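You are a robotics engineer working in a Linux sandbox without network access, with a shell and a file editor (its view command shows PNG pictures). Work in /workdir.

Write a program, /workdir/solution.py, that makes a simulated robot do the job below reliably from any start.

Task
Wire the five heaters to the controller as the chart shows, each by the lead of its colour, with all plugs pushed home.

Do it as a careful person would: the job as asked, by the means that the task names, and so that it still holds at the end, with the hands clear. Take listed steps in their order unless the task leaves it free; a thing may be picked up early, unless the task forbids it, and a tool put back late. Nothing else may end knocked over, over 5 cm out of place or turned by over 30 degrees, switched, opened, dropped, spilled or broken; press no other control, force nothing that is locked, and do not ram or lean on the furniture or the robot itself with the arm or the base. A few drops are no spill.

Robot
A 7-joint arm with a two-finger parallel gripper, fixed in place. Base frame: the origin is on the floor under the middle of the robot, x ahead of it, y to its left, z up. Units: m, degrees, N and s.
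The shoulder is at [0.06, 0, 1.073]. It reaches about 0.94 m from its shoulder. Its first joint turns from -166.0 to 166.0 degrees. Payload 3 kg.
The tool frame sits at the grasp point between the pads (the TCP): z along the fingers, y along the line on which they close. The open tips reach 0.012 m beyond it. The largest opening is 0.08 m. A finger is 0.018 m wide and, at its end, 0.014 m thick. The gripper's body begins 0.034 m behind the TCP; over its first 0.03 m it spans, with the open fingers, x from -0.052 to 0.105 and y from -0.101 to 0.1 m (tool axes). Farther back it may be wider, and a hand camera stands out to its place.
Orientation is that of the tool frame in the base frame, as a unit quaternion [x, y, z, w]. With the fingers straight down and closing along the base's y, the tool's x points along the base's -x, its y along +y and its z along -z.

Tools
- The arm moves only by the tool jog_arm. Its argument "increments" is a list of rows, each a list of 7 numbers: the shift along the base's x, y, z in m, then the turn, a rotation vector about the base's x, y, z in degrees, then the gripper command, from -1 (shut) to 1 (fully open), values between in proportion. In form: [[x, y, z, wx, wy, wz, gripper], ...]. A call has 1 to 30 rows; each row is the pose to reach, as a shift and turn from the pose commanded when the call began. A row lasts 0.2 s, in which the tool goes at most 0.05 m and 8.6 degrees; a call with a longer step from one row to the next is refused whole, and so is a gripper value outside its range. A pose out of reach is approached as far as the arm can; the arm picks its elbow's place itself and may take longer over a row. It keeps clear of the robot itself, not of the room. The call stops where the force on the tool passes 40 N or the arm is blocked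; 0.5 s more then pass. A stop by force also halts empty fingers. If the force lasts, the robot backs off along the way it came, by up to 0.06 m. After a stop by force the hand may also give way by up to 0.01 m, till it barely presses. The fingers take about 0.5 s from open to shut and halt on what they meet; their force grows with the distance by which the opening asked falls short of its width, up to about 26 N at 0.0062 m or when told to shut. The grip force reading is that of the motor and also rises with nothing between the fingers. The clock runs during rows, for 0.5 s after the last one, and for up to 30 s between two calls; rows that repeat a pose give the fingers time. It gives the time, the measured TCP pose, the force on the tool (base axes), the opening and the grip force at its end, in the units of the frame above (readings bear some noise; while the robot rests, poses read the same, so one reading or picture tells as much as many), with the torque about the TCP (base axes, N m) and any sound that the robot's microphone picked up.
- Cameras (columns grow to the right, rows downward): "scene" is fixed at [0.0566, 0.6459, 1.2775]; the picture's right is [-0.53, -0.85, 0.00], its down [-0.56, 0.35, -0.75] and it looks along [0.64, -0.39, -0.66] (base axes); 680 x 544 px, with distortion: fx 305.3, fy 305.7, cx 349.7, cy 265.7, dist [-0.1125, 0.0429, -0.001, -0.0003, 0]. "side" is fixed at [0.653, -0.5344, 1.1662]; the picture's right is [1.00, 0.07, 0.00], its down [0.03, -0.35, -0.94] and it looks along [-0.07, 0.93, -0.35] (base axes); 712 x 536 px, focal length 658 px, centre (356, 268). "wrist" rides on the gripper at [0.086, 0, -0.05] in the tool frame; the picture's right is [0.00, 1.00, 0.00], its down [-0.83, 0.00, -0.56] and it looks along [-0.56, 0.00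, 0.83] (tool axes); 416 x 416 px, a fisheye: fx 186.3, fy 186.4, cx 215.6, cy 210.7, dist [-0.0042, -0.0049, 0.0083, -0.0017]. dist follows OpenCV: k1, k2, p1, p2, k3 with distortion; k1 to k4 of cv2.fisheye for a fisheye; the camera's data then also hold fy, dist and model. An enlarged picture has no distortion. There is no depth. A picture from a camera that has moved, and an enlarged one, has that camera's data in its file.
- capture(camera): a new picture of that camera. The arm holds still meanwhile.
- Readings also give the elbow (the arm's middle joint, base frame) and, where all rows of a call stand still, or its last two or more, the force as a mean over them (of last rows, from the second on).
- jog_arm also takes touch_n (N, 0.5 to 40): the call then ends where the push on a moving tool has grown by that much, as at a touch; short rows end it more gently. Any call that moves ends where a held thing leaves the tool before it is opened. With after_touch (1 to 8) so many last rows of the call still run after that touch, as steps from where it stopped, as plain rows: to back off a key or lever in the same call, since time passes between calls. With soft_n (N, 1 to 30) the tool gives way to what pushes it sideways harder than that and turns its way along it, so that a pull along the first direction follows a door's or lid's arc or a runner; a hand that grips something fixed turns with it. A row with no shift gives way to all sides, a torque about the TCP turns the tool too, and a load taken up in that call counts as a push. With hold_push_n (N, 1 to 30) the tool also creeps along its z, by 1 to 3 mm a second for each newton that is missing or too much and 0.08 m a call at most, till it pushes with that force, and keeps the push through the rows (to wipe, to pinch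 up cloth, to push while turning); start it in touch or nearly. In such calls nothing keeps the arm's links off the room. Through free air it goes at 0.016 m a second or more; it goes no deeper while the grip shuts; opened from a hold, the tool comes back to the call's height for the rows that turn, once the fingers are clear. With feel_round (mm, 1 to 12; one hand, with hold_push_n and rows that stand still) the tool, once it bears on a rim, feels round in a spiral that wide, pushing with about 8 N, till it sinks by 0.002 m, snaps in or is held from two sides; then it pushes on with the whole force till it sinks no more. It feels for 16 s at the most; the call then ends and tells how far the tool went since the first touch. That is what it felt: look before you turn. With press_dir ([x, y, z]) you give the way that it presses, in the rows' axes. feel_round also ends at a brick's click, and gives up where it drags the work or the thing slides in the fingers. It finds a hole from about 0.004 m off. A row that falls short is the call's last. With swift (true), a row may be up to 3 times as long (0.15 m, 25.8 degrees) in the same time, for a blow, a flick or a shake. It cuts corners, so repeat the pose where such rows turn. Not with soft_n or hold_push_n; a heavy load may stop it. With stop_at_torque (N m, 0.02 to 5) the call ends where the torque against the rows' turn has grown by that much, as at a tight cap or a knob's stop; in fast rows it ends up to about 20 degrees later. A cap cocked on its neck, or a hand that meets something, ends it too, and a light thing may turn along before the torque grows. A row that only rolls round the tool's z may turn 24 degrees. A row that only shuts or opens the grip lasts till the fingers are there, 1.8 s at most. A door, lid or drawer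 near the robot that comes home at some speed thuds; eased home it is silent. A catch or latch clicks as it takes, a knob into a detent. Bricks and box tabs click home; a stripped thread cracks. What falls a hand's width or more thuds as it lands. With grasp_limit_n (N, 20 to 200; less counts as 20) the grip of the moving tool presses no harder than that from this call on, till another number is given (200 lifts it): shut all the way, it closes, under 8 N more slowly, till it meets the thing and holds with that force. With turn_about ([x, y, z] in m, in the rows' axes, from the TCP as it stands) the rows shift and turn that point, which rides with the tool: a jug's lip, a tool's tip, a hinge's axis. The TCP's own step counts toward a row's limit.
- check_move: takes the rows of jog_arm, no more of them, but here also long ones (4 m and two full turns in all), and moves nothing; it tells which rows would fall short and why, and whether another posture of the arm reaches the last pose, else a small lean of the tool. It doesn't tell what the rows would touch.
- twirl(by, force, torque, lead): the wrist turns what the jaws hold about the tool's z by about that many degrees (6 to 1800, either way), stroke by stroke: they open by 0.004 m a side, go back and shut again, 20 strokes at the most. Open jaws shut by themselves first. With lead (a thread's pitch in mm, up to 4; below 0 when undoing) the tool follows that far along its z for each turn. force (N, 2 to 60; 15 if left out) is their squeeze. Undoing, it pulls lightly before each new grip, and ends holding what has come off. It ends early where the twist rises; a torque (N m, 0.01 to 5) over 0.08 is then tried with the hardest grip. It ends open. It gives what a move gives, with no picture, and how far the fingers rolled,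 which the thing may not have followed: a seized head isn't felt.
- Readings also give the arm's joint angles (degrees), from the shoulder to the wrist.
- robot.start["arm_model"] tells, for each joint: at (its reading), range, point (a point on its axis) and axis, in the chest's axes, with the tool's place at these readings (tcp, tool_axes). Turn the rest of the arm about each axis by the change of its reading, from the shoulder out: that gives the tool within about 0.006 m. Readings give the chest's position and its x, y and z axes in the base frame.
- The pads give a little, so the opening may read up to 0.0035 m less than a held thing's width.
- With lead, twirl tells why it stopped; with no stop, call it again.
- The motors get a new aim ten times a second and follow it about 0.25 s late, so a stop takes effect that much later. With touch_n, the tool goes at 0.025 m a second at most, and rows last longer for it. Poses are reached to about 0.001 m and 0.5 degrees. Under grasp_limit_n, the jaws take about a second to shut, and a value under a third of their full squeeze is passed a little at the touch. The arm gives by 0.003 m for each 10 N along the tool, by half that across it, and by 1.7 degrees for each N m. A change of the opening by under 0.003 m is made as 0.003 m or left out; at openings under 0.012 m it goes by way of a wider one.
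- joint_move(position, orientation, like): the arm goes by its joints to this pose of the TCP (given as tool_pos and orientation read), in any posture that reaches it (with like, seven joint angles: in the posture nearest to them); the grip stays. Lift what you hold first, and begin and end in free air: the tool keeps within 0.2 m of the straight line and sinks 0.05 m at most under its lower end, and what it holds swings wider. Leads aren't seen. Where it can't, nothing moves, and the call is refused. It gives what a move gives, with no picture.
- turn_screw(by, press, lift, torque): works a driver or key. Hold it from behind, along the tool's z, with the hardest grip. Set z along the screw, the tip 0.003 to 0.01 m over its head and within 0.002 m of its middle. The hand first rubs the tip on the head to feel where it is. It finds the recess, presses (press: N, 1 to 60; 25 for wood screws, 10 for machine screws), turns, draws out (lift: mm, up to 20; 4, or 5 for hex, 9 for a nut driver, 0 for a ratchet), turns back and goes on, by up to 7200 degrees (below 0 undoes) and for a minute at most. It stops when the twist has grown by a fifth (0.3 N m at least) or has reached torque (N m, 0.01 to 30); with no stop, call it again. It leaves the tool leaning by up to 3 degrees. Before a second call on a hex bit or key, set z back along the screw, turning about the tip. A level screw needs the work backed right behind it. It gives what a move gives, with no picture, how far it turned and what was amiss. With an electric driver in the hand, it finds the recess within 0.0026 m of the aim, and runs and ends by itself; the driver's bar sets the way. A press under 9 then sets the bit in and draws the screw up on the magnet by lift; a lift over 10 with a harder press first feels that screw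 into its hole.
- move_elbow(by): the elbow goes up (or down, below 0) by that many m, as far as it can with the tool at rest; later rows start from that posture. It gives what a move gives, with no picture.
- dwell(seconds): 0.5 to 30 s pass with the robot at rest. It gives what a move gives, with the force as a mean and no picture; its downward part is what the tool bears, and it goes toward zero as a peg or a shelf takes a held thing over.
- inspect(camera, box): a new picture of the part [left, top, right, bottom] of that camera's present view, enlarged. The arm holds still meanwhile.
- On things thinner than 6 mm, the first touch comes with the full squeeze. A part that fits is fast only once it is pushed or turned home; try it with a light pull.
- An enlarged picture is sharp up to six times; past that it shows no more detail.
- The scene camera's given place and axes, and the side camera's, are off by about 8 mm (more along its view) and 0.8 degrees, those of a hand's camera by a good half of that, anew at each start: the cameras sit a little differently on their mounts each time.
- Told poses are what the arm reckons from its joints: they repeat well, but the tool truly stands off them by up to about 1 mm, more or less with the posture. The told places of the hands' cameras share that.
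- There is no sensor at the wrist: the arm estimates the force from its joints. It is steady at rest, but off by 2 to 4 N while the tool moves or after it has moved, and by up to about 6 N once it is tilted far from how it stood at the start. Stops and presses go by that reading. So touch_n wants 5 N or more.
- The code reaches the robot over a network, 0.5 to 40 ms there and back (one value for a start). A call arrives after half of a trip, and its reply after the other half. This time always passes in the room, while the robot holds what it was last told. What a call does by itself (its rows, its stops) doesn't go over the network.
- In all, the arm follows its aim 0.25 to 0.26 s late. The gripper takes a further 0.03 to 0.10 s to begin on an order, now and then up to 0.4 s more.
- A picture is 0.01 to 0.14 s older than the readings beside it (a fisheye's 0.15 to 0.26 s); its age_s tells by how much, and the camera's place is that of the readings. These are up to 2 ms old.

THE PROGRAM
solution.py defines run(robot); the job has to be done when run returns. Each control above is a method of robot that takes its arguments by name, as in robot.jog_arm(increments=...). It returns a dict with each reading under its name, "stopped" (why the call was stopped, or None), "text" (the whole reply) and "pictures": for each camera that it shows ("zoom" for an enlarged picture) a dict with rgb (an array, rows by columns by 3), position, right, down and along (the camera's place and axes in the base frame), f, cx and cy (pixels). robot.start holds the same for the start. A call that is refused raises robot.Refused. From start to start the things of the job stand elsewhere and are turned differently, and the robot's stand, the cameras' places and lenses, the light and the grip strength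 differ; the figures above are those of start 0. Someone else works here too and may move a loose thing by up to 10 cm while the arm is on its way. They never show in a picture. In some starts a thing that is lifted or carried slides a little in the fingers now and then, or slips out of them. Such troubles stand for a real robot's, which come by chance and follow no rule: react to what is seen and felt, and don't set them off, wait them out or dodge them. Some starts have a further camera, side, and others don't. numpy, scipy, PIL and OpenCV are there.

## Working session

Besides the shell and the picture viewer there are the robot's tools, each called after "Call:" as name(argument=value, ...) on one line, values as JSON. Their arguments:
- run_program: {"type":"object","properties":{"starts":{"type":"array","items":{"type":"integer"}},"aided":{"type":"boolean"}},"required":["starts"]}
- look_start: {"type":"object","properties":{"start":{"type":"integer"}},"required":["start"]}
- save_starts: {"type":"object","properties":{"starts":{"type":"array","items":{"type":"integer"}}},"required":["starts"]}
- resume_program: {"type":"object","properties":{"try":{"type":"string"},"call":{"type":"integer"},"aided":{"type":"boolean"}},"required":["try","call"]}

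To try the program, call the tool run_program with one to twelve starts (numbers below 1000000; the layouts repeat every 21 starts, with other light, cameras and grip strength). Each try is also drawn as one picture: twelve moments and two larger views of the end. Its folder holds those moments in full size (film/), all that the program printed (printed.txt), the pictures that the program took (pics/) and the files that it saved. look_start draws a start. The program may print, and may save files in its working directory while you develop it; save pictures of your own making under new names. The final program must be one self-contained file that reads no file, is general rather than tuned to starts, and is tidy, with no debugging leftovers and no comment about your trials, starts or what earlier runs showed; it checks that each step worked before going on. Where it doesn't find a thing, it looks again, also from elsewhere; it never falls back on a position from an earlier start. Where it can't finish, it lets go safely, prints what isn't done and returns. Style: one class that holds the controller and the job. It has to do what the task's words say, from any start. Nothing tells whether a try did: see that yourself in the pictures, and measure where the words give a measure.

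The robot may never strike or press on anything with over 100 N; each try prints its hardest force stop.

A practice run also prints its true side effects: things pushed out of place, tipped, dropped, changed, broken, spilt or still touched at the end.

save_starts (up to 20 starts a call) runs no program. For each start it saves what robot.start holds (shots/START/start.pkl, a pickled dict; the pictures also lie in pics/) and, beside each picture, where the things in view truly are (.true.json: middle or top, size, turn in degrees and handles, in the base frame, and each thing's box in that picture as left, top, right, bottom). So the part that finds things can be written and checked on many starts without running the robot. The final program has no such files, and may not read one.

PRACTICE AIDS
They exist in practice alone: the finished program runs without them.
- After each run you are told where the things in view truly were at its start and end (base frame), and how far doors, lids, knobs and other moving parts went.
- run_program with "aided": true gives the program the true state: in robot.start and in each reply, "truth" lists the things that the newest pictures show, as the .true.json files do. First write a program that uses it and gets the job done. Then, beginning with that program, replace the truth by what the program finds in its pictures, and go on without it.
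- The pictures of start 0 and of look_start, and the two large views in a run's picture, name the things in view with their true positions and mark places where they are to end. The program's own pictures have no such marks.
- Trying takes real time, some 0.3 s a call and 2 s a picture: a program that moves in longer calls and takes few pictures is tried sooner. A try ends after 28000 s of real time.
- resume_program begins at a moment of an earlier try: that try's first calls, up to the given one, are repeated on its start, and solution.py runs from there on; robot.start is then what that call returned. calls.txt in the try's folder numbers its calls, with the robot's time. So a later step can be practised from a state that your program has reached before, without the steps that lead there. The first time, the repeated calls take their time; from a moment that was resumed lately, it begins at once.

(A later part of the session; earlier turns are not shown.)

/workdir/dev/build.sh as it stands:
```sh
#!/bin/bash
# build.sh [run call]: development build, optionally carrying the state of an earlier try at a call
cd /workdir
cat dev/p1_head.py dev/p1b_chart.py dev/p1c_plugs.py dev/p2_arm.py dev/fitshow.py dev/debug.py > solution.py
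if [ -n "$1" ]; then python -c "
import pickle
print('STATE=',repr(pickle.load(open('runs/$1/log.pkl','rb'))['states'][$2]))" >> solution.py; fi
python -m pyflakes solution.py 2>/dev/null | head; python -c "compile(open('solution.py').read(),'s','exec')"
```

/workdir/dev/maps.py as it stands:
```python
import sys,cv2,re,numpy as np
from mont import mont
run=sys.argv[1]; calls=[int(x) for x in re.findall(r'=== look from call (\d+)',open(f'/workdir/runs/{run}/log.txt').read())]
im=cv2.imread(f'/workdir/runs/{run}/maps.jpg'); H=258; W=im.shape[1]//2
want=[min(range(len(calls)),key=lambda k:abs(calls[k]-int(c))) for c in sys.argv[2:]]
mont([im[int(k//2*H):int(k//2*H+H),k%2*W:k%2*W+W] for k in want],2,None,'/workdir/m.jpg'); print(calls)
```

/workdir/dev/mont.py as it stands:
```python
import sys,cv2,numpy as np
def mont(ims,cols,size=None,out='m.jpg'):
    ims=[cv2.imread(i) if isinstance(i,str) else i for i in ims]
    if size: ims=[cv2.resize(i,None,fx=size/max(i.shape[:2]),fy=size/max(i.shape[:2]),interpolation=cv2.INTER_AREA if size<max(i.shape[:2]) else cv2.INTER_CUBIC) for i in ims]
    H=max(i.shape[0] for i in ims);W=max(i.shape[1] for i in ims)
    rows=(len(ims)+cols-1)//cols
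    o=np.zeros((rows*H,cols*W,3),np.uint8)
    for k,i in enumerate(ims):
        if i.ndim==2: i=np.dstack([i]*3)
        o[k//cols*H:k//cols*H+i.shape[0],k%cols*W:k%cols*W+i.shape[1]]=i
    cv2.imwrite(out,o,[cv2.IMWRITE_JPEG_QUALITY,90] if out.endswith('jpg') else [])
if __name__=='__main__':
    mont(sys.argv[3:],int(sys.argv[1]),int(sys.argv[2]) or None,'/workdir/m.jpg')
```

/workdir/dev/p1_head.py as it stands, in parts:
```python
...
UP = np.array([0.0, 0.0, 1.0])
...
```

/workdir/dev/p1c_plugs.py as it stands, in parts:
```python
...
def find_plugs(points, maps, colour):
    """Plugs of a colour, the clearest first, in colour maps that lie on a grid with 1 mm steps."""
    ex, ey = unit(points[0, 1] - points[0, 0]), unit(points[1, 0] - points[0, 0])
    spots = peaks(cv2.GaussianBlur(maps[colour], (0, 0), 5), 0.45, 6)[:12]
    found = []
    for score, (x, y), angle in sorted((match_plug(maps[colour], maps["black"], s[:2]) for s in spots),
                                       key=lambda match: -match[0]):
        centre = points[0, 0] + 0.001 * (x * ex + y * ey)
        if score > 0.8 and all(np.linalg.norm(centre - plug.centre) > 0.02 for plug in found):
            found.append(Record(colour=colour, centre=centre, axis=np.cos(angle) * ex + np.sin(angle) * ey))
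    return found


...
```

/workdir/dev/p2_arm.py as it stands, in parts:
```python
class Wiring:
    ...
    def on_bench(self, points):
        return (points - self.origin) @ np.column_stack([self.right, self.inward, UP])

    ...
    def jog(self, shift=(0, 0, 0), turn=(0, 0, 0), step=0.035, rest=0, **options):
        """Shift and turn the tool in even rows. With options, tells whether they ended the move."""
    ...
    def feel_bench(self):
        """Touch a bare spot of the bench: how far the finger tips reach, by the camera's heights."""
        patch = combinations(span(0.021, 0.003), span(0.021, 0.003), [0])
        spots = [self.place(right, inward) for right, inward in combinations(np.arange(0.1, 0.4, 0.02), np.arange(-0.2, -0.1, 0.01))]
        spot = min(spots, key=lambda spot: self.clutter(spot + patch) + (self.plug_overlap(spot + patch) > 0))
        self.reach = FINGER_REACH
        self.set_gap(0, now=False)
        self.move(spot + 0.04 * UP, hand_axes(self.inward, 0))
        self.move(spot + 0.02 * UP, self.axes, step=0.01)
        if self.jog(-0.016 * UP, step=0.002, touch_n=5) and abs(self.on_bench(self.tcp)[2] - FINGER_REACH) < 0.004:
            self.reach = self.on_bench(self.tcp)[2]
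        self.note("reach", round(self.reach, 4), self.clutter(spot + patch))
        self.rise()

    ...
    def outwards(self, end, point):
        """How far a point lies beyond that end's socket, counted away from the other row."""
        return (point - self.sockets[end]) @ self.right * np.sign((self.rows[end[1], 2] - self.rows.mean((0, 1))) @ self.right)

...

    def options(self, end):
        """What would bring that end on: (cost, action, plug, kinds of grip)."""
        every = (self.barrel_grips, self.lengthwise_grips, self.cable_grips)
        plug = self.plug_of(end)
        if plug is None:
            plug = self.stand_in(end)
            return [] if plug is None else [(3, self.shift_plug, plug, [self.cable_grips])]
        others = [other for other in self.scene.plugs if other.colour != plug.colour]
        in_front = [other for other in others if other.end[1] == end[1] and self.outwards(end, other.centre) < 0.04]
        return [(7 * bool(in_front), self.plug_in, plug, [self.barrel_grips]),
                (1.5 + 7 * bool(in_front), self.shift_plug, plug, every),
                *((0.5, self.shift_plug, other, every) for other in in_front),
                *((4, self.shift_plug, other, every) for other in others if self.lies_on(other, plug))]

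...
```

```bash
cd /workdir && python dev/maps.py 027_start55 320 402 454 486 524 576 656 694; sed -n '/=== look from call 486/,/=== look from call 524/p;/=== look from call 576/,/=== look from call 600/p' runs/027_start55/log.txt | cut -c1-190
```

```text
[36, 68, 97, 117, 145, 165, 193, 222, 242, 271, 291, 320, 335, 350, 387, 402, 425, 454, 470, 486, 504, 524, 539, 558, 576, 600, 619, 638, 656, 675, 694]
=== look from call 486 seated 9
   #487 t811.7 d[215.5, -45.4, 82.9] w[-11, 16, 64]  p[475.1, -149.1, 243.1] F[-5, -2, 1] g0.0797 q[22, 41, -10, 72, -8, 79, -49] 
   #489 t814.4 d[-302.9, -0.3, -0.4] w[0, 0, 0]  p[171.8, -149.1, 242.9] F[-2, 0, 2] g0.0797 q[42, 22, -3, 100, -7, 74, -23] 
   #491 t817.1 d[-303.1, -0.3, -0.2] w[0, 0, 0]  p[-130.9, -149.5, 242.4] F[-3, 0, 2] g0.0797 q[61, 30, 6, 89, -2, 80, 2] 
plugs 
choose shift_plug green 1 cable cost 9.69 next [('green', 1)]
   #494 t819.6 d[214.8, -2.5, -153.9] w[18, -3, 29]  p[84.1, -152.5, 88.8] F[-3, -3, 2] g0.0797 q[39, 29, 6, 120, -6, 32, -45] 
shift 494 green1 [410, -13, 8] -81 cable 9.69 -> green1 [270, -65, 7] -70
   #495 t821.2 d[-0.2, 0.5, -51.3] w[0, 0, 0]  p[83.4, -151.8, 37.3] F[-2, 0, 2] g0.0196 q[40, 36, 5, 118, -7, 26, -44] 
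   #496 t823.4 d[0.5, -0.2, -21.8] w[0, 0, 0] {'touch_n': 6} p[84.2, -151.8, 16.4] F[-5, -2, 2] g0.0196 q[39, 39, 5, 117, -7, 24, -44] ["stopped in row 6: the force on the tool changed by as
   #497 t824.1 d[0.0, 0.0, 0.7] w[0, 0, 0]  p[84.2, -151.8, 16.4] F[-5, -2, 1] g0.0196 q[39, 39, 5, 117, -7, 24, -44] 
   #498 t825.5 d[0.0, 0.0, 0.0] w[0, 0, 0]  p[84.2, -151.8, 16.5] F[-4, -2, 0] g0.0023 q[39, 39, 5, 117, -7, 24, -44] 
   #499 t828.5 d[0.0, 0.0, 61.5] w[0, 0, 0] {'touch_n': 14} p[83.9, -151.8, 77.8] F[-3, 1, 2] g0.0023 q[38, 30, 7, 120, -6, 30, -45] 
   #500 t831.3 d[-146.2, -36.7, 0.0] w[0, 0, 0] {'touch_n': 14} p[38.0, -159.5, 78.3] F[-1, 9, -2] g0.0025 q[42, 30, 7, 121, -7, 29, -39] ["stopped in row 4: the force on the tool changed by
Trying again: the lead was caught or lost on the way.
   #501 t833.7 d[46.2, 7.7, 0.0] w[0, 1, 1] {'touch_n': 14} p[83.5, -154.7, 78.3] F[-5, 2, -1] g0.0023 q[37, 30, 8, 120, -6, 30, -45] 
   #502 t837.4 d[0.0, 0.0, -61.9] w[0, 0, 0] {'touch_n': 6} p[84.3, -155.8, 16.6] F[-3, -1, 1] g0.0023 q[38, 38, 6, 118, -8, 25, -44] 
   #503 t838.8 d[0.0, 0.0, 0.0] w[0, 0, 0]  p[84.2, -155.9, 16.6] F[-3, -1, 1] g0.0203 q[38, 38, 6, 118, -8, 25, -44] 
   #504 t845.0 d[0.0, 0.0, 143.4] w[0, 0, 0] {'touch_n': 9} p[84.1, -155.9, 159.9] F[-3, -1, 0] g0.0203 q[35, 20, 10, 121, -5, 40, -46] 
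=== look from call 504 seated 9
   #505 t847.9 d[-258.4, -62.8, 62.9] w[-1, 0, -70]  p[-174.4, -219.2, 222.7] F[-4, -1, -1] g0.0799 q[60, 14, 12, 120, -4, 47, 50] 
   #507 t850.6 d[303.6, 0.5, 0.1] w[0, 0, 0]  p[128.7, -218.7, 223.2] F[-4, -1, 0] g0.0799 q[40, 4, 0, 132, 0, 43, 15] 
   #509 t853.4 d[304.0, -0.1, -0.4] w[0, 0, 0]  p[433.6, -218.8, 222.3] F[-4, 0, 3] g0.0799 q[24, 21, -14, 110, 6, 51, -18] 
unwind 511 [13.2, 20.0, -2.1, 109.8, 0.4, 50.4, -14.0] [ 0.4327 -0.2185  0.2225] 854.5
plugs green1 [405, -23, 7] -65
choose shift_plug green 1 cable cost 8.42 next [('green', 1)]
   #513 t857.9 d[-344.0, 41.7, -134.0] w[0, 0, 76]  p[89.8, -177.1, 88.6] F[-2, -1, 0] g0.0799 q[28, 27, 16, 125, -15, 30, -46] 
shift 513 green1 [405, -23, 7] -65 cable 8.42 -> green1 [265, -65, 7] -73
   #514 t859.4 d[-1.1, 0.3, -51.1] w[0, 0, 0]  p[89.1, -176.7, 36.9] F[-3, -1, 2] g0.0202 q[30, 34, 13, 123, -18, 24, -44] 
   #515 t861.2 d[-0.4, -0.1, -21.4] w[0, 0, 0] {'touch_n': 6} p[87.8, -176.8, 16.2] F[-3, 1, 2] g0.0202 q[31, 37, 12, 122, -19, 22, -43] 
   #516 t862.9 d[1.0, -0.0, -4.7] w[0, 0, 0] {'touch_n': 6} p[89.1, -176.4, 12.9] F[-2, -1, 2] g0.0202 q[31, 38, 12, 122, -19, 22, -43] ["stopped in row 5: the force on the tool changed by a
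   #517 t863.6 d[0.0, 0.0, 0.7] w[0, 0, 0]  p[89.1, -176.4, 12.9] F[-2, -1, 2] g0.0202 q[31, 38, 12, 122, -19, 23, -43] 
   #518 t864.9 d[0.0, 0.0, 0.0] w[0, 0, 0]  p[89.0, -176.4, 13.3] F[-3, 0, 1] g0.0032 q[31, 38, 12, 122, -19, 23, -43] 
   #519 t868.0 d[0.0, 0.0, 64.7] w[0, 0, 0] {'touch_n': 14} p[88.9, -176.9, 77.9] F[-2, 0, -1] g0.0032 q[28, 28, 16, 125, -16, 29, -45] 
   #520 t870.6 d[-160.8, 11.2, 0.0] w[0, 0, 0] {'touch_n': 14} p[54.9, -171.4, 77.7] F[6, 4, 1] g0.0032 q[31, 29, 16, 124, -17, 29, -41] ["stopped in row 3: the force on the tool changed by 
Trying again: the lead was caught or lost on the way.
   #521 t872.5 d[34.2, -5.0, 0.0] w[0, 1, 0] {'touch_n': 14} p[85.5, -179.6, 77.5] F[-4, 0, 0] g0.0032 q[28, 28, 16, 125, -16, 29, -45] 
   #522 t876.4 d[0.0, 0.0, -64.6] w[0, 0, 0] {'touch_n': 6} p[85.3, -179.6, 13.6] F[-2, 0, 1] g0.0032 q[30, 37, 13, 122, -20, 23, -42] 
   #523 t877.7 d[0.0, 0.0, 0.0] w[0, 0, 0]  p[85.5, -179.4, 13.7] F[-3, -2, -1] g0.0203 q[30, 37, 13, 122, -19, 23, -43] 
   #524 t884.1 d[0.0, 0.0, 146.3] w[0, 0, 0] {'touch_n': 9} p[85.8, -179.8, 159.7] F[-3, -1, 0] g0.0203 q[23, 18, 22, 126, -10, 38, -49] 
=== look from call 524 seated 9
=== look from call 576 seated 9
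   #577 t985.3 d[-292.6, -24.2, 63.1] w[0, 0, 24]  p[-174.8, -218.8, 223.0] F[-3, -1, 0] g0.0799 q[67, 14, 5, 119, -2, 47, 48] 
   #579 t988.0 d[304.0, 0.0, -0.2] w[0, 0, 0]  p[129.7, -218.7, 222.8] F[-2, 0, 1] g0.0799 q[47, 4, -7, 132, 1, 43, 15] 
   #581 t990.8 d[302.9, 0.0, 0.0] w[0, 0, 0]  p[432.9, -218.5, 222.6] F[-4, 0, 1] g0.0799 q[30, 21, -21, 110, 9, 50, -20] 
unwind 583 [15.2, 19.9, -4.3, 110.2, 1.9, 49.8, -15.0] [ 0.4329 -0.2185  0.2224] 992.0
plugs green1 [387, -41, 7] -70
choose shift_plug green 1 lengthwise cost 2.02 next [('green', 1)]
   #585 t995.0 d[-45.2, 175.5, -132.6] w[13, -13, 40]  p[387.8, -43.8, 89.5] F[-2, 1, 2] g0.0419 q[10, 50, 13, 86, 6, 32, -53] 
close 586 green at [385.7 -41.    7.5] yaw -74.0 pitch 0.0 sup [0.83 0.64] sleeve True
shift 587 green1 [386, -41, 8] -74 lengthwise 2.09 -> green1 [386, -135, 7] -74
   #588 t997.9 d[-1.4, 0.4, -40.7] w[0, 0, -4]  p[386.2, -42.8, 49.7] F[-3, -1, -1] g0.0419 q[11, 55, 11, 85, 7, 28, -50] 
   #589 t999.6 d[0.2, -0.5, -20.9] w[0, 0, 0] {'touch_n': 6} p[386.7, -42.6, 28.8] F[-3, 0, 3] g0.0419 q[11, 57, 12, 83, 7, 27, -50] 
   #590 t1001.1 d[-0.4, -0.8, -4.0] w[0, 0, 0] {'touch_n': 6} p[386.0, -44.1, 25.6] F[-2, -1, 4] g0.0421 q[11, 58, 11, 83, 6, 27, -50] 
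   #591 t1002.4 d[0.0, 0.0, 0.0] w[0, 0, 0]  p[389.9, -44.5, 26.4] F[2, -1, 4] g0.0072 q[11, 58, 11, 83, 7, 27, -50] 
   #592 t1004.5 d[0.0, 0.0, 0.0] w[0, 0, 0]  p[391.5, -44.4, 26.7] F[-2, 0, -2] g0.0418 q[11, 58, 11, 83, 7, 27, -50] 
   #593 t1006.6 d[-5.2, 1.0, -3.9] w[0, 0, 1] {'touch_n': 6} p[382.5, -42.8, 22.1] F[-1, -1, 2] g0.0418 q[11, 58, 12, 83, 6, 27, -51] ["stopped in row 7: the force on the tool changed by as 
   #594 t1007.3 d[0.0, 0.0, 0.7] w[0, 0, 0]  p[382.7, -42.9, 22.2] F[-1, -1, 1] g0.0418 q[11, 58, 12, 83, 6, 27, -51] 
   #595 t1008.6 d[0.0, 0.0, 0.0] w[0, 0, 0]  p[382.6, -43.1, 23.0] F[-3, -1, 2] g0.0308 q[11, 58, 12, 83, 6, 27, -51] 
   #596 t1010.3 d[0.0, 0.0, 55.0] w[0, 0, 0] {'touch_n': 14} p[383.6, -45.8, 34.3] F[0, -2, -2] g0.0308 q[11, 56, 12, 84, 6, 28, -50] ["stopped in row 2: the force on the tool changed by as 
Trying again: the lead was caught or lost on the way.
   #597 t1011.6 d[0.0, 0.0, 43.7] w[0, 0, 0] {'touch_n': 14} p[383.6, -46.7, 36.5] F[-4, -1, -4] g0.0308 q[11, 56, 11, 84, 6, 29, -50] ["stopped in row 2: the force on the tool changed by as
   #598 t1012.9 d[0.0, 0.0, -14.3] w[0, 0, 0] {'touch_n': 6} p[383.1, -46.4, 24.0] F[-2, 1, 0] g0.0308 q[11, 57, 12, 84, 6, 28, -50] 
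   #599 t1014.2 d[0.0, 0.0, 0.0] w[0, 0, 0]  p[383.3, -46.5, 24.1] F[-1, 0, 1] g0.0416 q[11, 57, 11, 83, 6, 28, -50] 
   #600 t1020.2 d[0.0, 0.0, 135.9] w[0, 0, 0] {'touch_n': 9} p[383.3, -47.2, 159.0] F[0, 0, 0] g0.0418 q[10, 42, 12, 89, 6, 38, -48] 
=== look from call 600 seated 9
```

View /workdir/m.jpg

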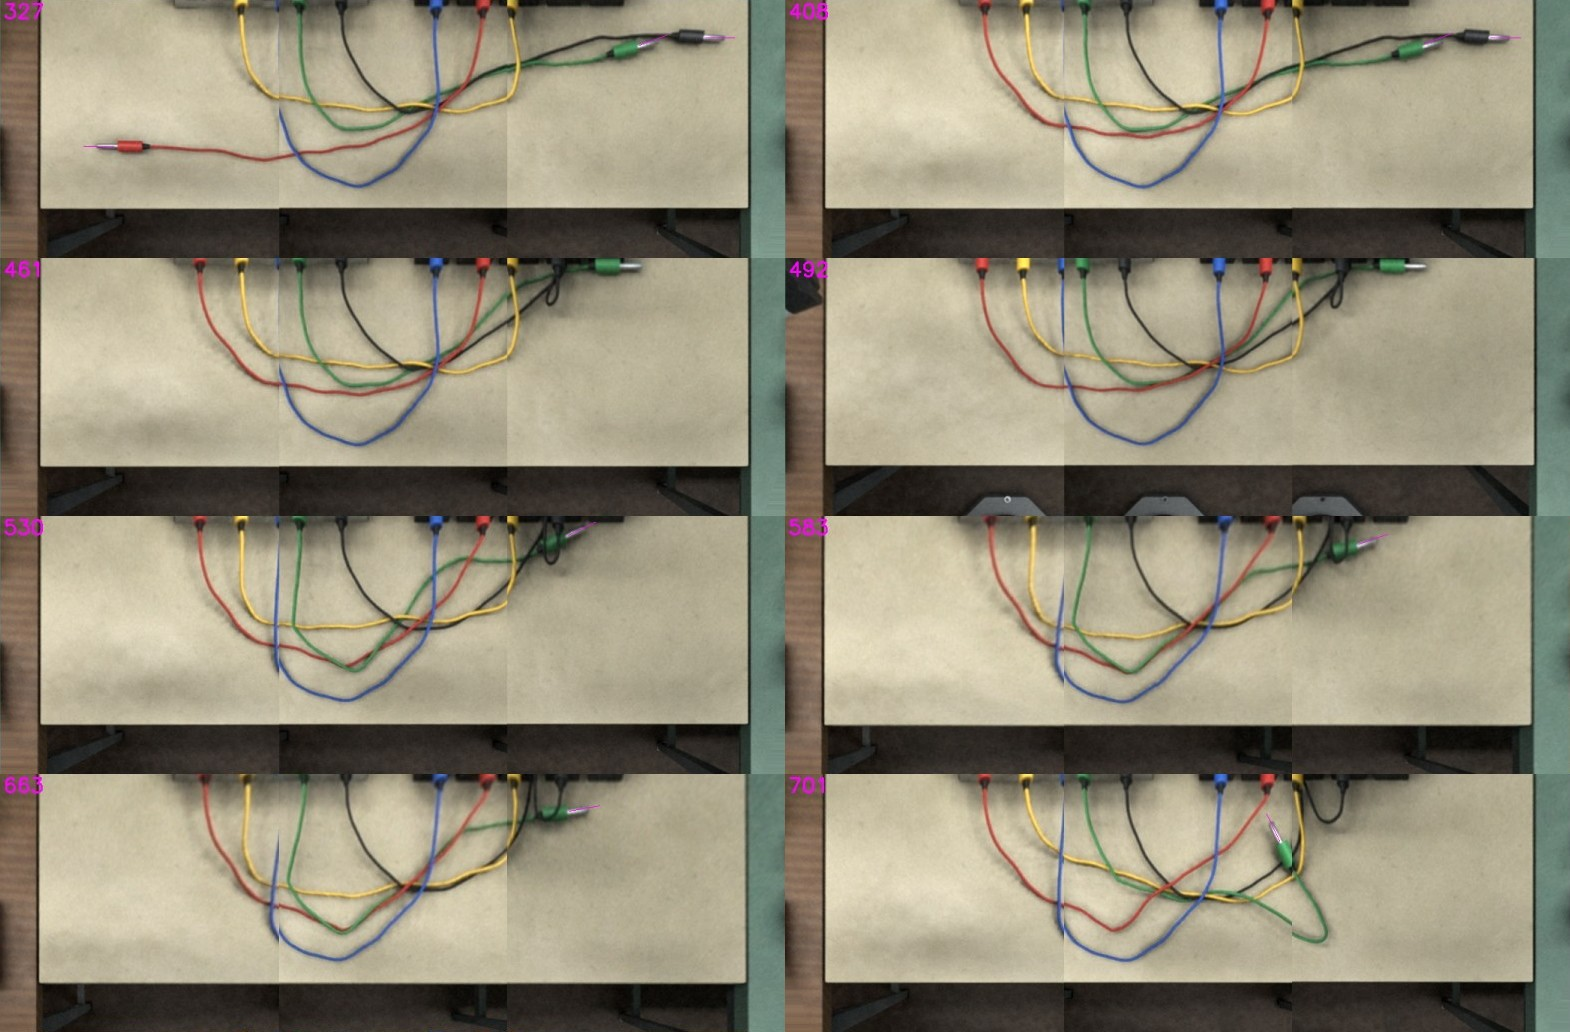

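```bash
cd /workdir && sed -n '/=== look from call 320/,/=== look from call 335/p' runs/027_start55/log.txt | cut -c1-220; sed -n 325,336p runs/027_start55/calls.txt; cat dev/replay.py; grep -n "stopped" runs/027_start50/log.txt | grep -v "changed by as" | cut -c1-260 | head
```

```text
=== look from call 320 seated 7
   #321 t561.7 d[-89.0, -144.6, 84.1] w[-22, 22, 1]  p[-139.9, -192.4, 234.9] F[-3, 0, 2] g0.0796 q[70, 17, -3, 110, 5, 60, 20] 
   #323 t564.5 d[303.2, -0.4, -0.4] w[0, 0, 0]  p[163.2, -193.1, 234.8] F[-4, 0, 2] g0.0796 q[54, 12, -17, 119, 3, 57, -10] 
   #325 t567.2 d[303.6, 0.3, -0.3] w[0, 0, 0]  p[466.7, -192.3, 233.6] F[-3, -1, 1] g0.0796 q[30, 31, -23, 92, 7, 66, -39] 
unwind 327 [12.3, 29.7, -1.4, 91.4, -4.5, 66.0, -31.5] [ 0.4671 -0.1921  0.2341] 568.6
plugs red0 [-188, -192, 7] 90 | green1 [473, -63, 7] -70 | black1 [560, -47, 7] -90
choose plug_in black 1 barrel cost 0.12 next [('black', 1), ('red', 0)]
   #329 t572.7 d[89.4, 145.5, -153.1] w[0, -35, -87]  p[556.7, -47.1, 80.3] F[-4, 0, 2] g0.0279 q[25, 74, -23, 47, 2, 51, 64] 
close 330 black at [560.2 -44.7   7.5] yaw -93.1 pitch -0.0 sup [0.84 0.88] sleeve True
Trying again: there is no grip on the black plug.
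   #335 t576.8 d[0.0, 0.0, 79.7] w[0, 0, 0] {'touch_n': 9} p[556.0, -46.9, 160.0] F[-1, -1, 2] g0.0279 q[26, 65, -24, 52, 1, 55, 62] 
=== look from call 335 seated 7
325 567.2 s jog_arm
326 567.2 s inspect
327 568.6 s joint_move
328 569.2 s check_move
329 572.7 s jog_arm
330 572.7 s inspect
331 573.1 s check_move
332 573.1 s check_move
333 573.1 s check_move
334 573.1 s check_move
335 576.8 s jog_arm
336 580.3 s jog_arm
"""replay.py RUN CALL...: plan from the pictures of a logged look."""
import sys,time,pickle; sys.path.insert(0,'/workdir')
for f in ('p1_head','p1b_chart','p1c_plugs','p2_arm'): exec(open(f'/workdir/dev/{f}.py').read())
from dev.lg import *
from dev.lg import _U
Wiring.unwind=lambda s:None
def replay(run,call,log=None):
    log=log or load(run)[0]; states=_U(open(f'/workdir/runs/{run}/log.pkl','rb')).load()['states']
    call=min(states,key=lambda c:abs(c-call))
    j=Wiring.__new__(Wiring); j.tried=[]; j.reach=.012; j.setbacks=0; vars(j).update(pickle.loads(states[call])); j.edges=j.edges and Record(**j.edges); j.attempts=[Record(**x) for x in j.attempts if isinstance(x,dict)]
    j.reach=j.reach or .012; pics=[l for l in log if l['n']>call][:3]; it=iter(pics); j.reading=pics[0]
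    j.rise=lambda:None; j.set_gap=lambda *a,**k:None; j.aim=lambda *a:None; j.reaches=lambda p,a:np.linalg.norm(p[:2])<.95
    j.enlarge=lambda p:remounted(as_view(next(it)['pic']),j.mount)
    j.look_over_bench(); return j
pl=lambda j,p:f"{p.colour}{p.end[1]} {(j.on_bench(p.centre)*1000).round().astype(int).tolist()} {angle_between(j.inward,p.axis):.0f}"
if __name__=='__main__':
    log=load(sys.argv[1])[0]
    for c in sys.argv[2:]:
        j=replay(sys.argv[1],int(c),log); t=time.time()
        print(c,' | '.join(pl(j,p) for p in j.scene.plugs))
        for e in j.next_ends():
            for cost,act,p,kinds in j.options(e): print('   ',e,cost,act.__name__,p.end,[round(min([g.cost for g in k(p)],default=99),2) for k in kinds])
        k,a=j.choose(); d=np.linalg.norm(a.args[1].tcp-a.args[0].centre); print('  ->',k.action,k.end,k.kind,(j.on_bench(a.args[1].tcp)*1000).round(),round(a.args[1].cost,2),pl(j,j.resting_place(a.args[0],d*(d>.08))) if k.action=='shift_plug' else '',round(time.time()-t,1),'s')
25:   #45 t58.1 d[0.0, 0.0, -16.0] w[0, 0, 0] {'touch_n': 5} p[100.0, -150.5, 12.4] F[0, 0, 0] g0.0 q[41, 31, -7, 134, 13, 15, -23] ['stops so far: 1, the hardest at 40 N', 'stopped in row 6: the force on the tool passed its limit at 40 N (the readings are fro
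45:   #64 t92.9 d[0.0, 0.0, 0.0] w[0, 0, 0] {'hold_push_n': 8, 'feel_round': 4} p[215.6, -29.4, 36.9] F[1, -2, 0] g0.0139 q[16, 42, 10, 115, 24, 3, -46] ['stops so far: 1, the hardest at 40 N', 'stopped in row 3: it sank and bears again, or is held from two si
75:   #93 t150.5 d[0.0, 0.0, 0.0] w[0, 0, 0] {'hold_push_n': 8, 'feel_round': 4} p[101.0, -28.4, 44.7] F[1, -3, 1] g0.0137 q[30, 38, 8, 122, 32, -2, -42] ['stops so far: 1, the hardest at 40 N', 'stopped in row 3: it sank and bears again, or is held from two s
105:   #122 t210.9 d[0.0, 0.0, 0.0] w[0, 0, 0] {'hold_push_n': 8, 'feel_round': 4} p[274.3, -29.4, 36.9] F[1, -3, 0] g0.0139 q[3, 45, 17, 111, 4, 6, -37] ['stops so far: 1, the hardest at 40 N', 'stopped in row 3: it sank and bears again, or is held from two s
154:   #171 t302.7 d[0.0, 0.0, 0.0] w[0, 0, 0] {'hold_push_n': 8, 'feel_round': 4} p[50.6, -28.2, 43.8] F[0, -1, -1] g0.0139 q[36, 37, 6, 125, 15, -5, -21] ['stops so far: 1, the hardest at 40 N', 'stopped in row 3: it sank and bears again, or is held from two
203:   #220 t399.1 d[0.0, 0.0, 0.0] w[0, 0, 0] {'hold_push_n': 8, 'feel_round': 4} p[0.4, -28.8, 43.9] F[0, -1, -1] g0.0139 q[46, 37, 2, 126, 23, -6, -20] ['stops so far: 1, the hardest at 40 N', 'stopped in row 3: it sank and bears again, or is held from two 
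233:   #249 t448.9 d[0.0, 0.0, 0.0] w[0, 0, 0] {'hold_push_n': 8, 'feel_round': 4} p[332.0, -29.5, 37.8] F[0, -2, -2] g0.0137 q[-4, 49, 19, 105, 3, 8, -41] ['stops so far: 1, the hardest at 40 N', 'stopped in row 3: it sank and bears again, or is held from two
282:   #298 t538.1 d[0.0, 0.0, 0.0] w[0, 0, 0] {'hold_push_n': 8, 'feel_round': 4} p[-49.6, -27.7, 43.4] F[0, -2, 0] g0.0137 q[52, 37, -1, 126, 15, -5, -8] ['stops so far: 1, the hardest at 40 N', 'stopped in row 3: it sank and bears again, or is held from two
312:   #327 t588.2 d[0.0, 0.0, 0.0] w[0, 0, 0] {'hold_push_n': 8, 'feel_round': 4} p[-99.2, -27.2, 43.6] F[1, -1, -1] g0.0137 q[62, 38, -7, 125, 9, -4, 4] ['stops so far: 1, the hardest at 40 N', 'stopped in row 3: it sank and bears again, or is held from two 
361:   #376 t671.0 d[0.0, 0.0, 0.0] w[0, 0, 0] {'hold_push_n': 8, 'feel_round': 4} p[390.2, -29.6, 37.5] F[1, -2, 0] g0.0139 q[-16, 56, 28, 95, -19, 16, -31] ['stops so far: 1, the hardest at 40 N', 'stopped in row 3: it sank and bears again, or is held from t
```

```bash
cd /workdir && sed -n 20,28p runs/027_start50/log.txt | cut -c1-500; tail -8 runs/027_start50/printed.txt; for r in runs/02[67]_start*; do grep -h -B1 '^reach' $r/log.txt | tr '\n' ' ' | sed -E 's/.*(p\[[^]]*\]) (F\[[^]]*\]).*(stopped in row [0-9]+: the force on the tool [a-z]+).* reach/\1 \2 \3 reach/' | cut -c1-150; echo; done
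```

```text
   #39 t49.6 d[-303.4, 0.5, 0.2] w[0, 0, 0]  p[163.9, -192.6, 234.1] F[0, 0, 1] g0.08 q[47, 0, -23, 134, -4, 54, -19] 
   #41 t52.4 d[-304.1, -0.1, 0.4] w[0, 0, 0]  p[-140.7, -192.3, 235.1] F[0, 1, -1] g0.08 q[62, -3, -1, 137, 3, 53, 14] 
plugs red1 [564, -73, 7] -95 | red0 [-4, -22, 7] 85 | yellow0 [-208, -30, 7] 80 | yellow1 [352, -111, 7] -95 | green0 [-160, -80, 7] 90 | green1 [405, -31, 7] -85 | blue0 [-215, -171, 7] 85 | blue1 [350, -209, 7] -95 | black1 [407, -158, 7] -85 | black0 [-154, -219, 7] 95
   #43 t55.5 d[240.7, 42.3, -195.1] w[5, -6, 0]  p[100.2, -149.8, 39.8] F[0, -1, -1] g0.0 q[43, 27, -9, 136, 12, 19, -22] 
   #44 t56.4 d[-0.2, -0.2, -19.8] w[0, 0, 0]  p[99.5, -150.3, 20.5] F[0, 0, 0] g0.0 q[42, 30, -8, 135, 13, 16, -22] 
   #45 t58.1 d[0.0, 0.0, -16.0] w[0, 0, 0] {'touch_n': 5} p[100.0, -150.5, 12.4] F[0, 0, 0] g0.0 q[41, 31, -7, 134, 13, 15, -23] ['stops so far: 1, the hardest at 40 N', 'stopped in row 6: the force on the tool passed its limit at 40 N (the readings are from after the stop); the commanded pose is now the measured one']
reach 45 0.0124 0.0
   #46 t59.4 d[0.0, 0.0, 65.6] w[0, 0, 0]  p[100.1, -150.6, 78.2] F[0, 0, -2] g0.0 q[44, 21, -11, 137, 9, 23, -20] ['stops so far: 1, the hardest at 40 N']
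choose plug_in blue 1 barrel cost 0.12 next [('blue', 1), ('black', 0)]
real 714 cpu 44 seated 10 ['137:L-gre0', '186:L-red0', '264:L-yel0', '342:L-gre1']
p[100.6, -130.8, 13.0] F[-1, -1, 2] stopped in row 6: the force on the tool changed reach 47 0.013 0.0 

p[99.4, -170.8, 13.1] F[-1, -2, 2] stopped in row 6: the force on the tool changed reach 45 0.0131 0.0 

p[400.4, -200.2, 13.4] F[-1, 0, 1] stopped in row 6: the force on the tool changed reach 76 0.0134 0.009554253 

p[99.8, -150.5, 14.1] F[-1, 0, -1] stopped in row 5: the force on the tool changed reach 45 0.0141 0.0 

p[239.6, -160.0, 13.0] F[0, 2, 1] stopped in row 7: the force on the tool changed reach 47 0.013 0.012381431 

p[100.1, -140.6, 12.9] F[-1, -1, 1] stopped in row 6: the force on the tool changed reach 45 0.0129 0.0 

p[219.9, -150.5, 12.0] F[0, 1, 2] stopped in row 6: the force on the tool changed reach 45 0.012 0.0 

p[400.1, -149.8, 12.4] F[1, 2, -1] stopped in row 6: the force on the tool changed reach 46 0.0124 0.0 

p[280.3, -149.9, 12.4] F[-1, 0, 0] stopped in row 6: the force on the tool changed reach 45 0.0124 0.0 

p[159.5, -140.2, 13.9] F[-1, -2, 1] stopped in row 6: the force on the tool changed reach 45 0.0139 0.0 

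p[280.0, -140.7, 12.6] F[-1, -1, 0] stopped in row 6: the force on the tool changed reach 46 0.0126 0.0027317316 

p[100.0, -150.5, 12.4] F[0, 0, 0] stopped in row 6: the force on the tool passed reach 45 0.0124 0.0 

p[99.7, -149.9, 13.0] F[0, 0, 0] stopped in row 6: the force on the tool changed reach 45 0.013 0.0 

p[99.8, -150.5, 12.5] F[-2, -2, 2] stopped in row 6: the force on the tool changed reach 45 0.0125 0.0 

p[179.5, -159.0, 12.9] F[1, -2, 1] stopped in row 6: the force on the tool changed reach 46 0.0129 0.0 

p[99.5, -200.1, 12.6] F[1, 0, 2] stopped in row 6: the force on the tool changed reach 45 0.0126 0.0 

p[99.8, -130.4, 13.0] F[2, -2, 2] stopped in row 6: the force on the tool changed reach 46 0.013 0.00014843175 
```

```bash
cd /workdir && python - <<'EOF'
p='dev/p2_arm.py'; s=open(p).read()
def rep(a,b):
    global s
    assert s.count(a)==1,(a,s.count(a)); s=s.replace(a,b)
rep("self.jog(-0.016 * UP, step=0.002, touch_n=5)","self.jog(-0.014 * UP, step=0.001, touch_n=5)")
rep("""        in_front = [other for other in others if other.end[1] == end[1] and self.outwards(end, other.centre) < 0.04]
""","""        in_front = [other for other in others if other.end[1] == end[1] and self.would_be_buried(other, end)]
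""")
rep('''    def options(self, end):
''','''    def would_be_buried(self, plug, end):
        """Whether plugging that end in would lay its cable over a loose plug, or sweep that against the sockets."""
        return self.outwards(end, plug.centre) < (0.1 if self.on_bench(plug.centre)[1] > -0.075 else 0.04)

    def options(self, end):
''')
open(p,'w').write(s)
p='dev/p1c_plugs.py'; s=open(p).read()
rep("cv2.GaussianBlur(maps[colour], (0, 0), 5), 0.45, 6)","cv2.GaussianBlur(maps[colour], (0, 0), 5, borderType=cv2.BORDER_CONSTANT), 0.45, 6)")
open(p,'w').write(s)
EOF
python dev/replay.py 027_start55 320 402 454 470 486
```

```text
320 red0 [-188, -192, 7] 90 | green1 [473, -63, 7] -70 | black1 [560, -47, 7] -90
    ('black', 1) 7 plug_in ('black', 1) [0.12]
    ('black', 1) 8.5 shift_plug ('black', 1) [0.12, np.float64(0.6), np.float64(11.59)]
    ('black', 1) 0.5 shift_plug ('green', 1) [inf, np.float64(1.52), np.float64(8.87)]
    ('red', 0) 0 plug_in ('red', 0) [0.12]
    ('red', 0) 1.5 shift_plug ('red', 0) [0.12, np.float64(1.14), np.float64(3.56)]
  -> shift_plug ('green', 1) lengthwise [474. -64.  23.] 1.52 green1 [473, -135, 7] -70 2.7 s
402 green1 [473, -61, 7] -70 | black1 [560, -47, 7] -90
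    ('black', 1) 7 plug_in ('black', 1) [0.12]
    ('black', 1) 8.5 shift_plug ('black', 1) [0.12, np.float64(0.6), np.float64(9.87)]
    ('black', 1) 0.5 shift_plug ('green', 1) [inf, np.float64(1.58), np.float64(10.2)]
  -> shift_plug ('green', 1) lengthwise [474. -63.  23.] 1.58 green1 [473, -135, 7] -70 2.1 s
454 green1 [450, -8, 7] -85
    ('green', 1) 0 plug_in ('green', 1) [inf]
    ('green', 1) 1.5 shift_plug ('green', 1) [inf, np.float64(2.2), np.float64(10.48)]
  -> shift_plug ('green', 1) lengthwise [451. -19.  21.] 2.2 green1 [450, -135, 7] -85 1.7 s
470 green1 [450, -8, 7] -85
    ('green', 1) 0 plug_in ('green', 1) [inf]
    ('green', 1) 1.5 shift_plug ('green', 1) [inf, np.float64(2.18), np.float64(10.3)]
  -> shift_plug ('green', 1) lengthwise [451. -19.  21.] 2.18 green1 [450, -135, 7] -85 1.6 s
486 green1 [449, -8, 7] -85
    ('green', 1) 0 plug_in ('green', 1) [inf]
    ('green', 1) 1.5 shift_plug ('green', 1) [inf, np.float64(2.17), np.float64(10.27)]
  -> shift_plug ('green', 1) lengthwise [450. -19.  21.] 2.17 green1 [449, -135, 7] -85 1.8 s
```

```bash
cd /workdir && dev/build.sh
```

```text
(no output)
```

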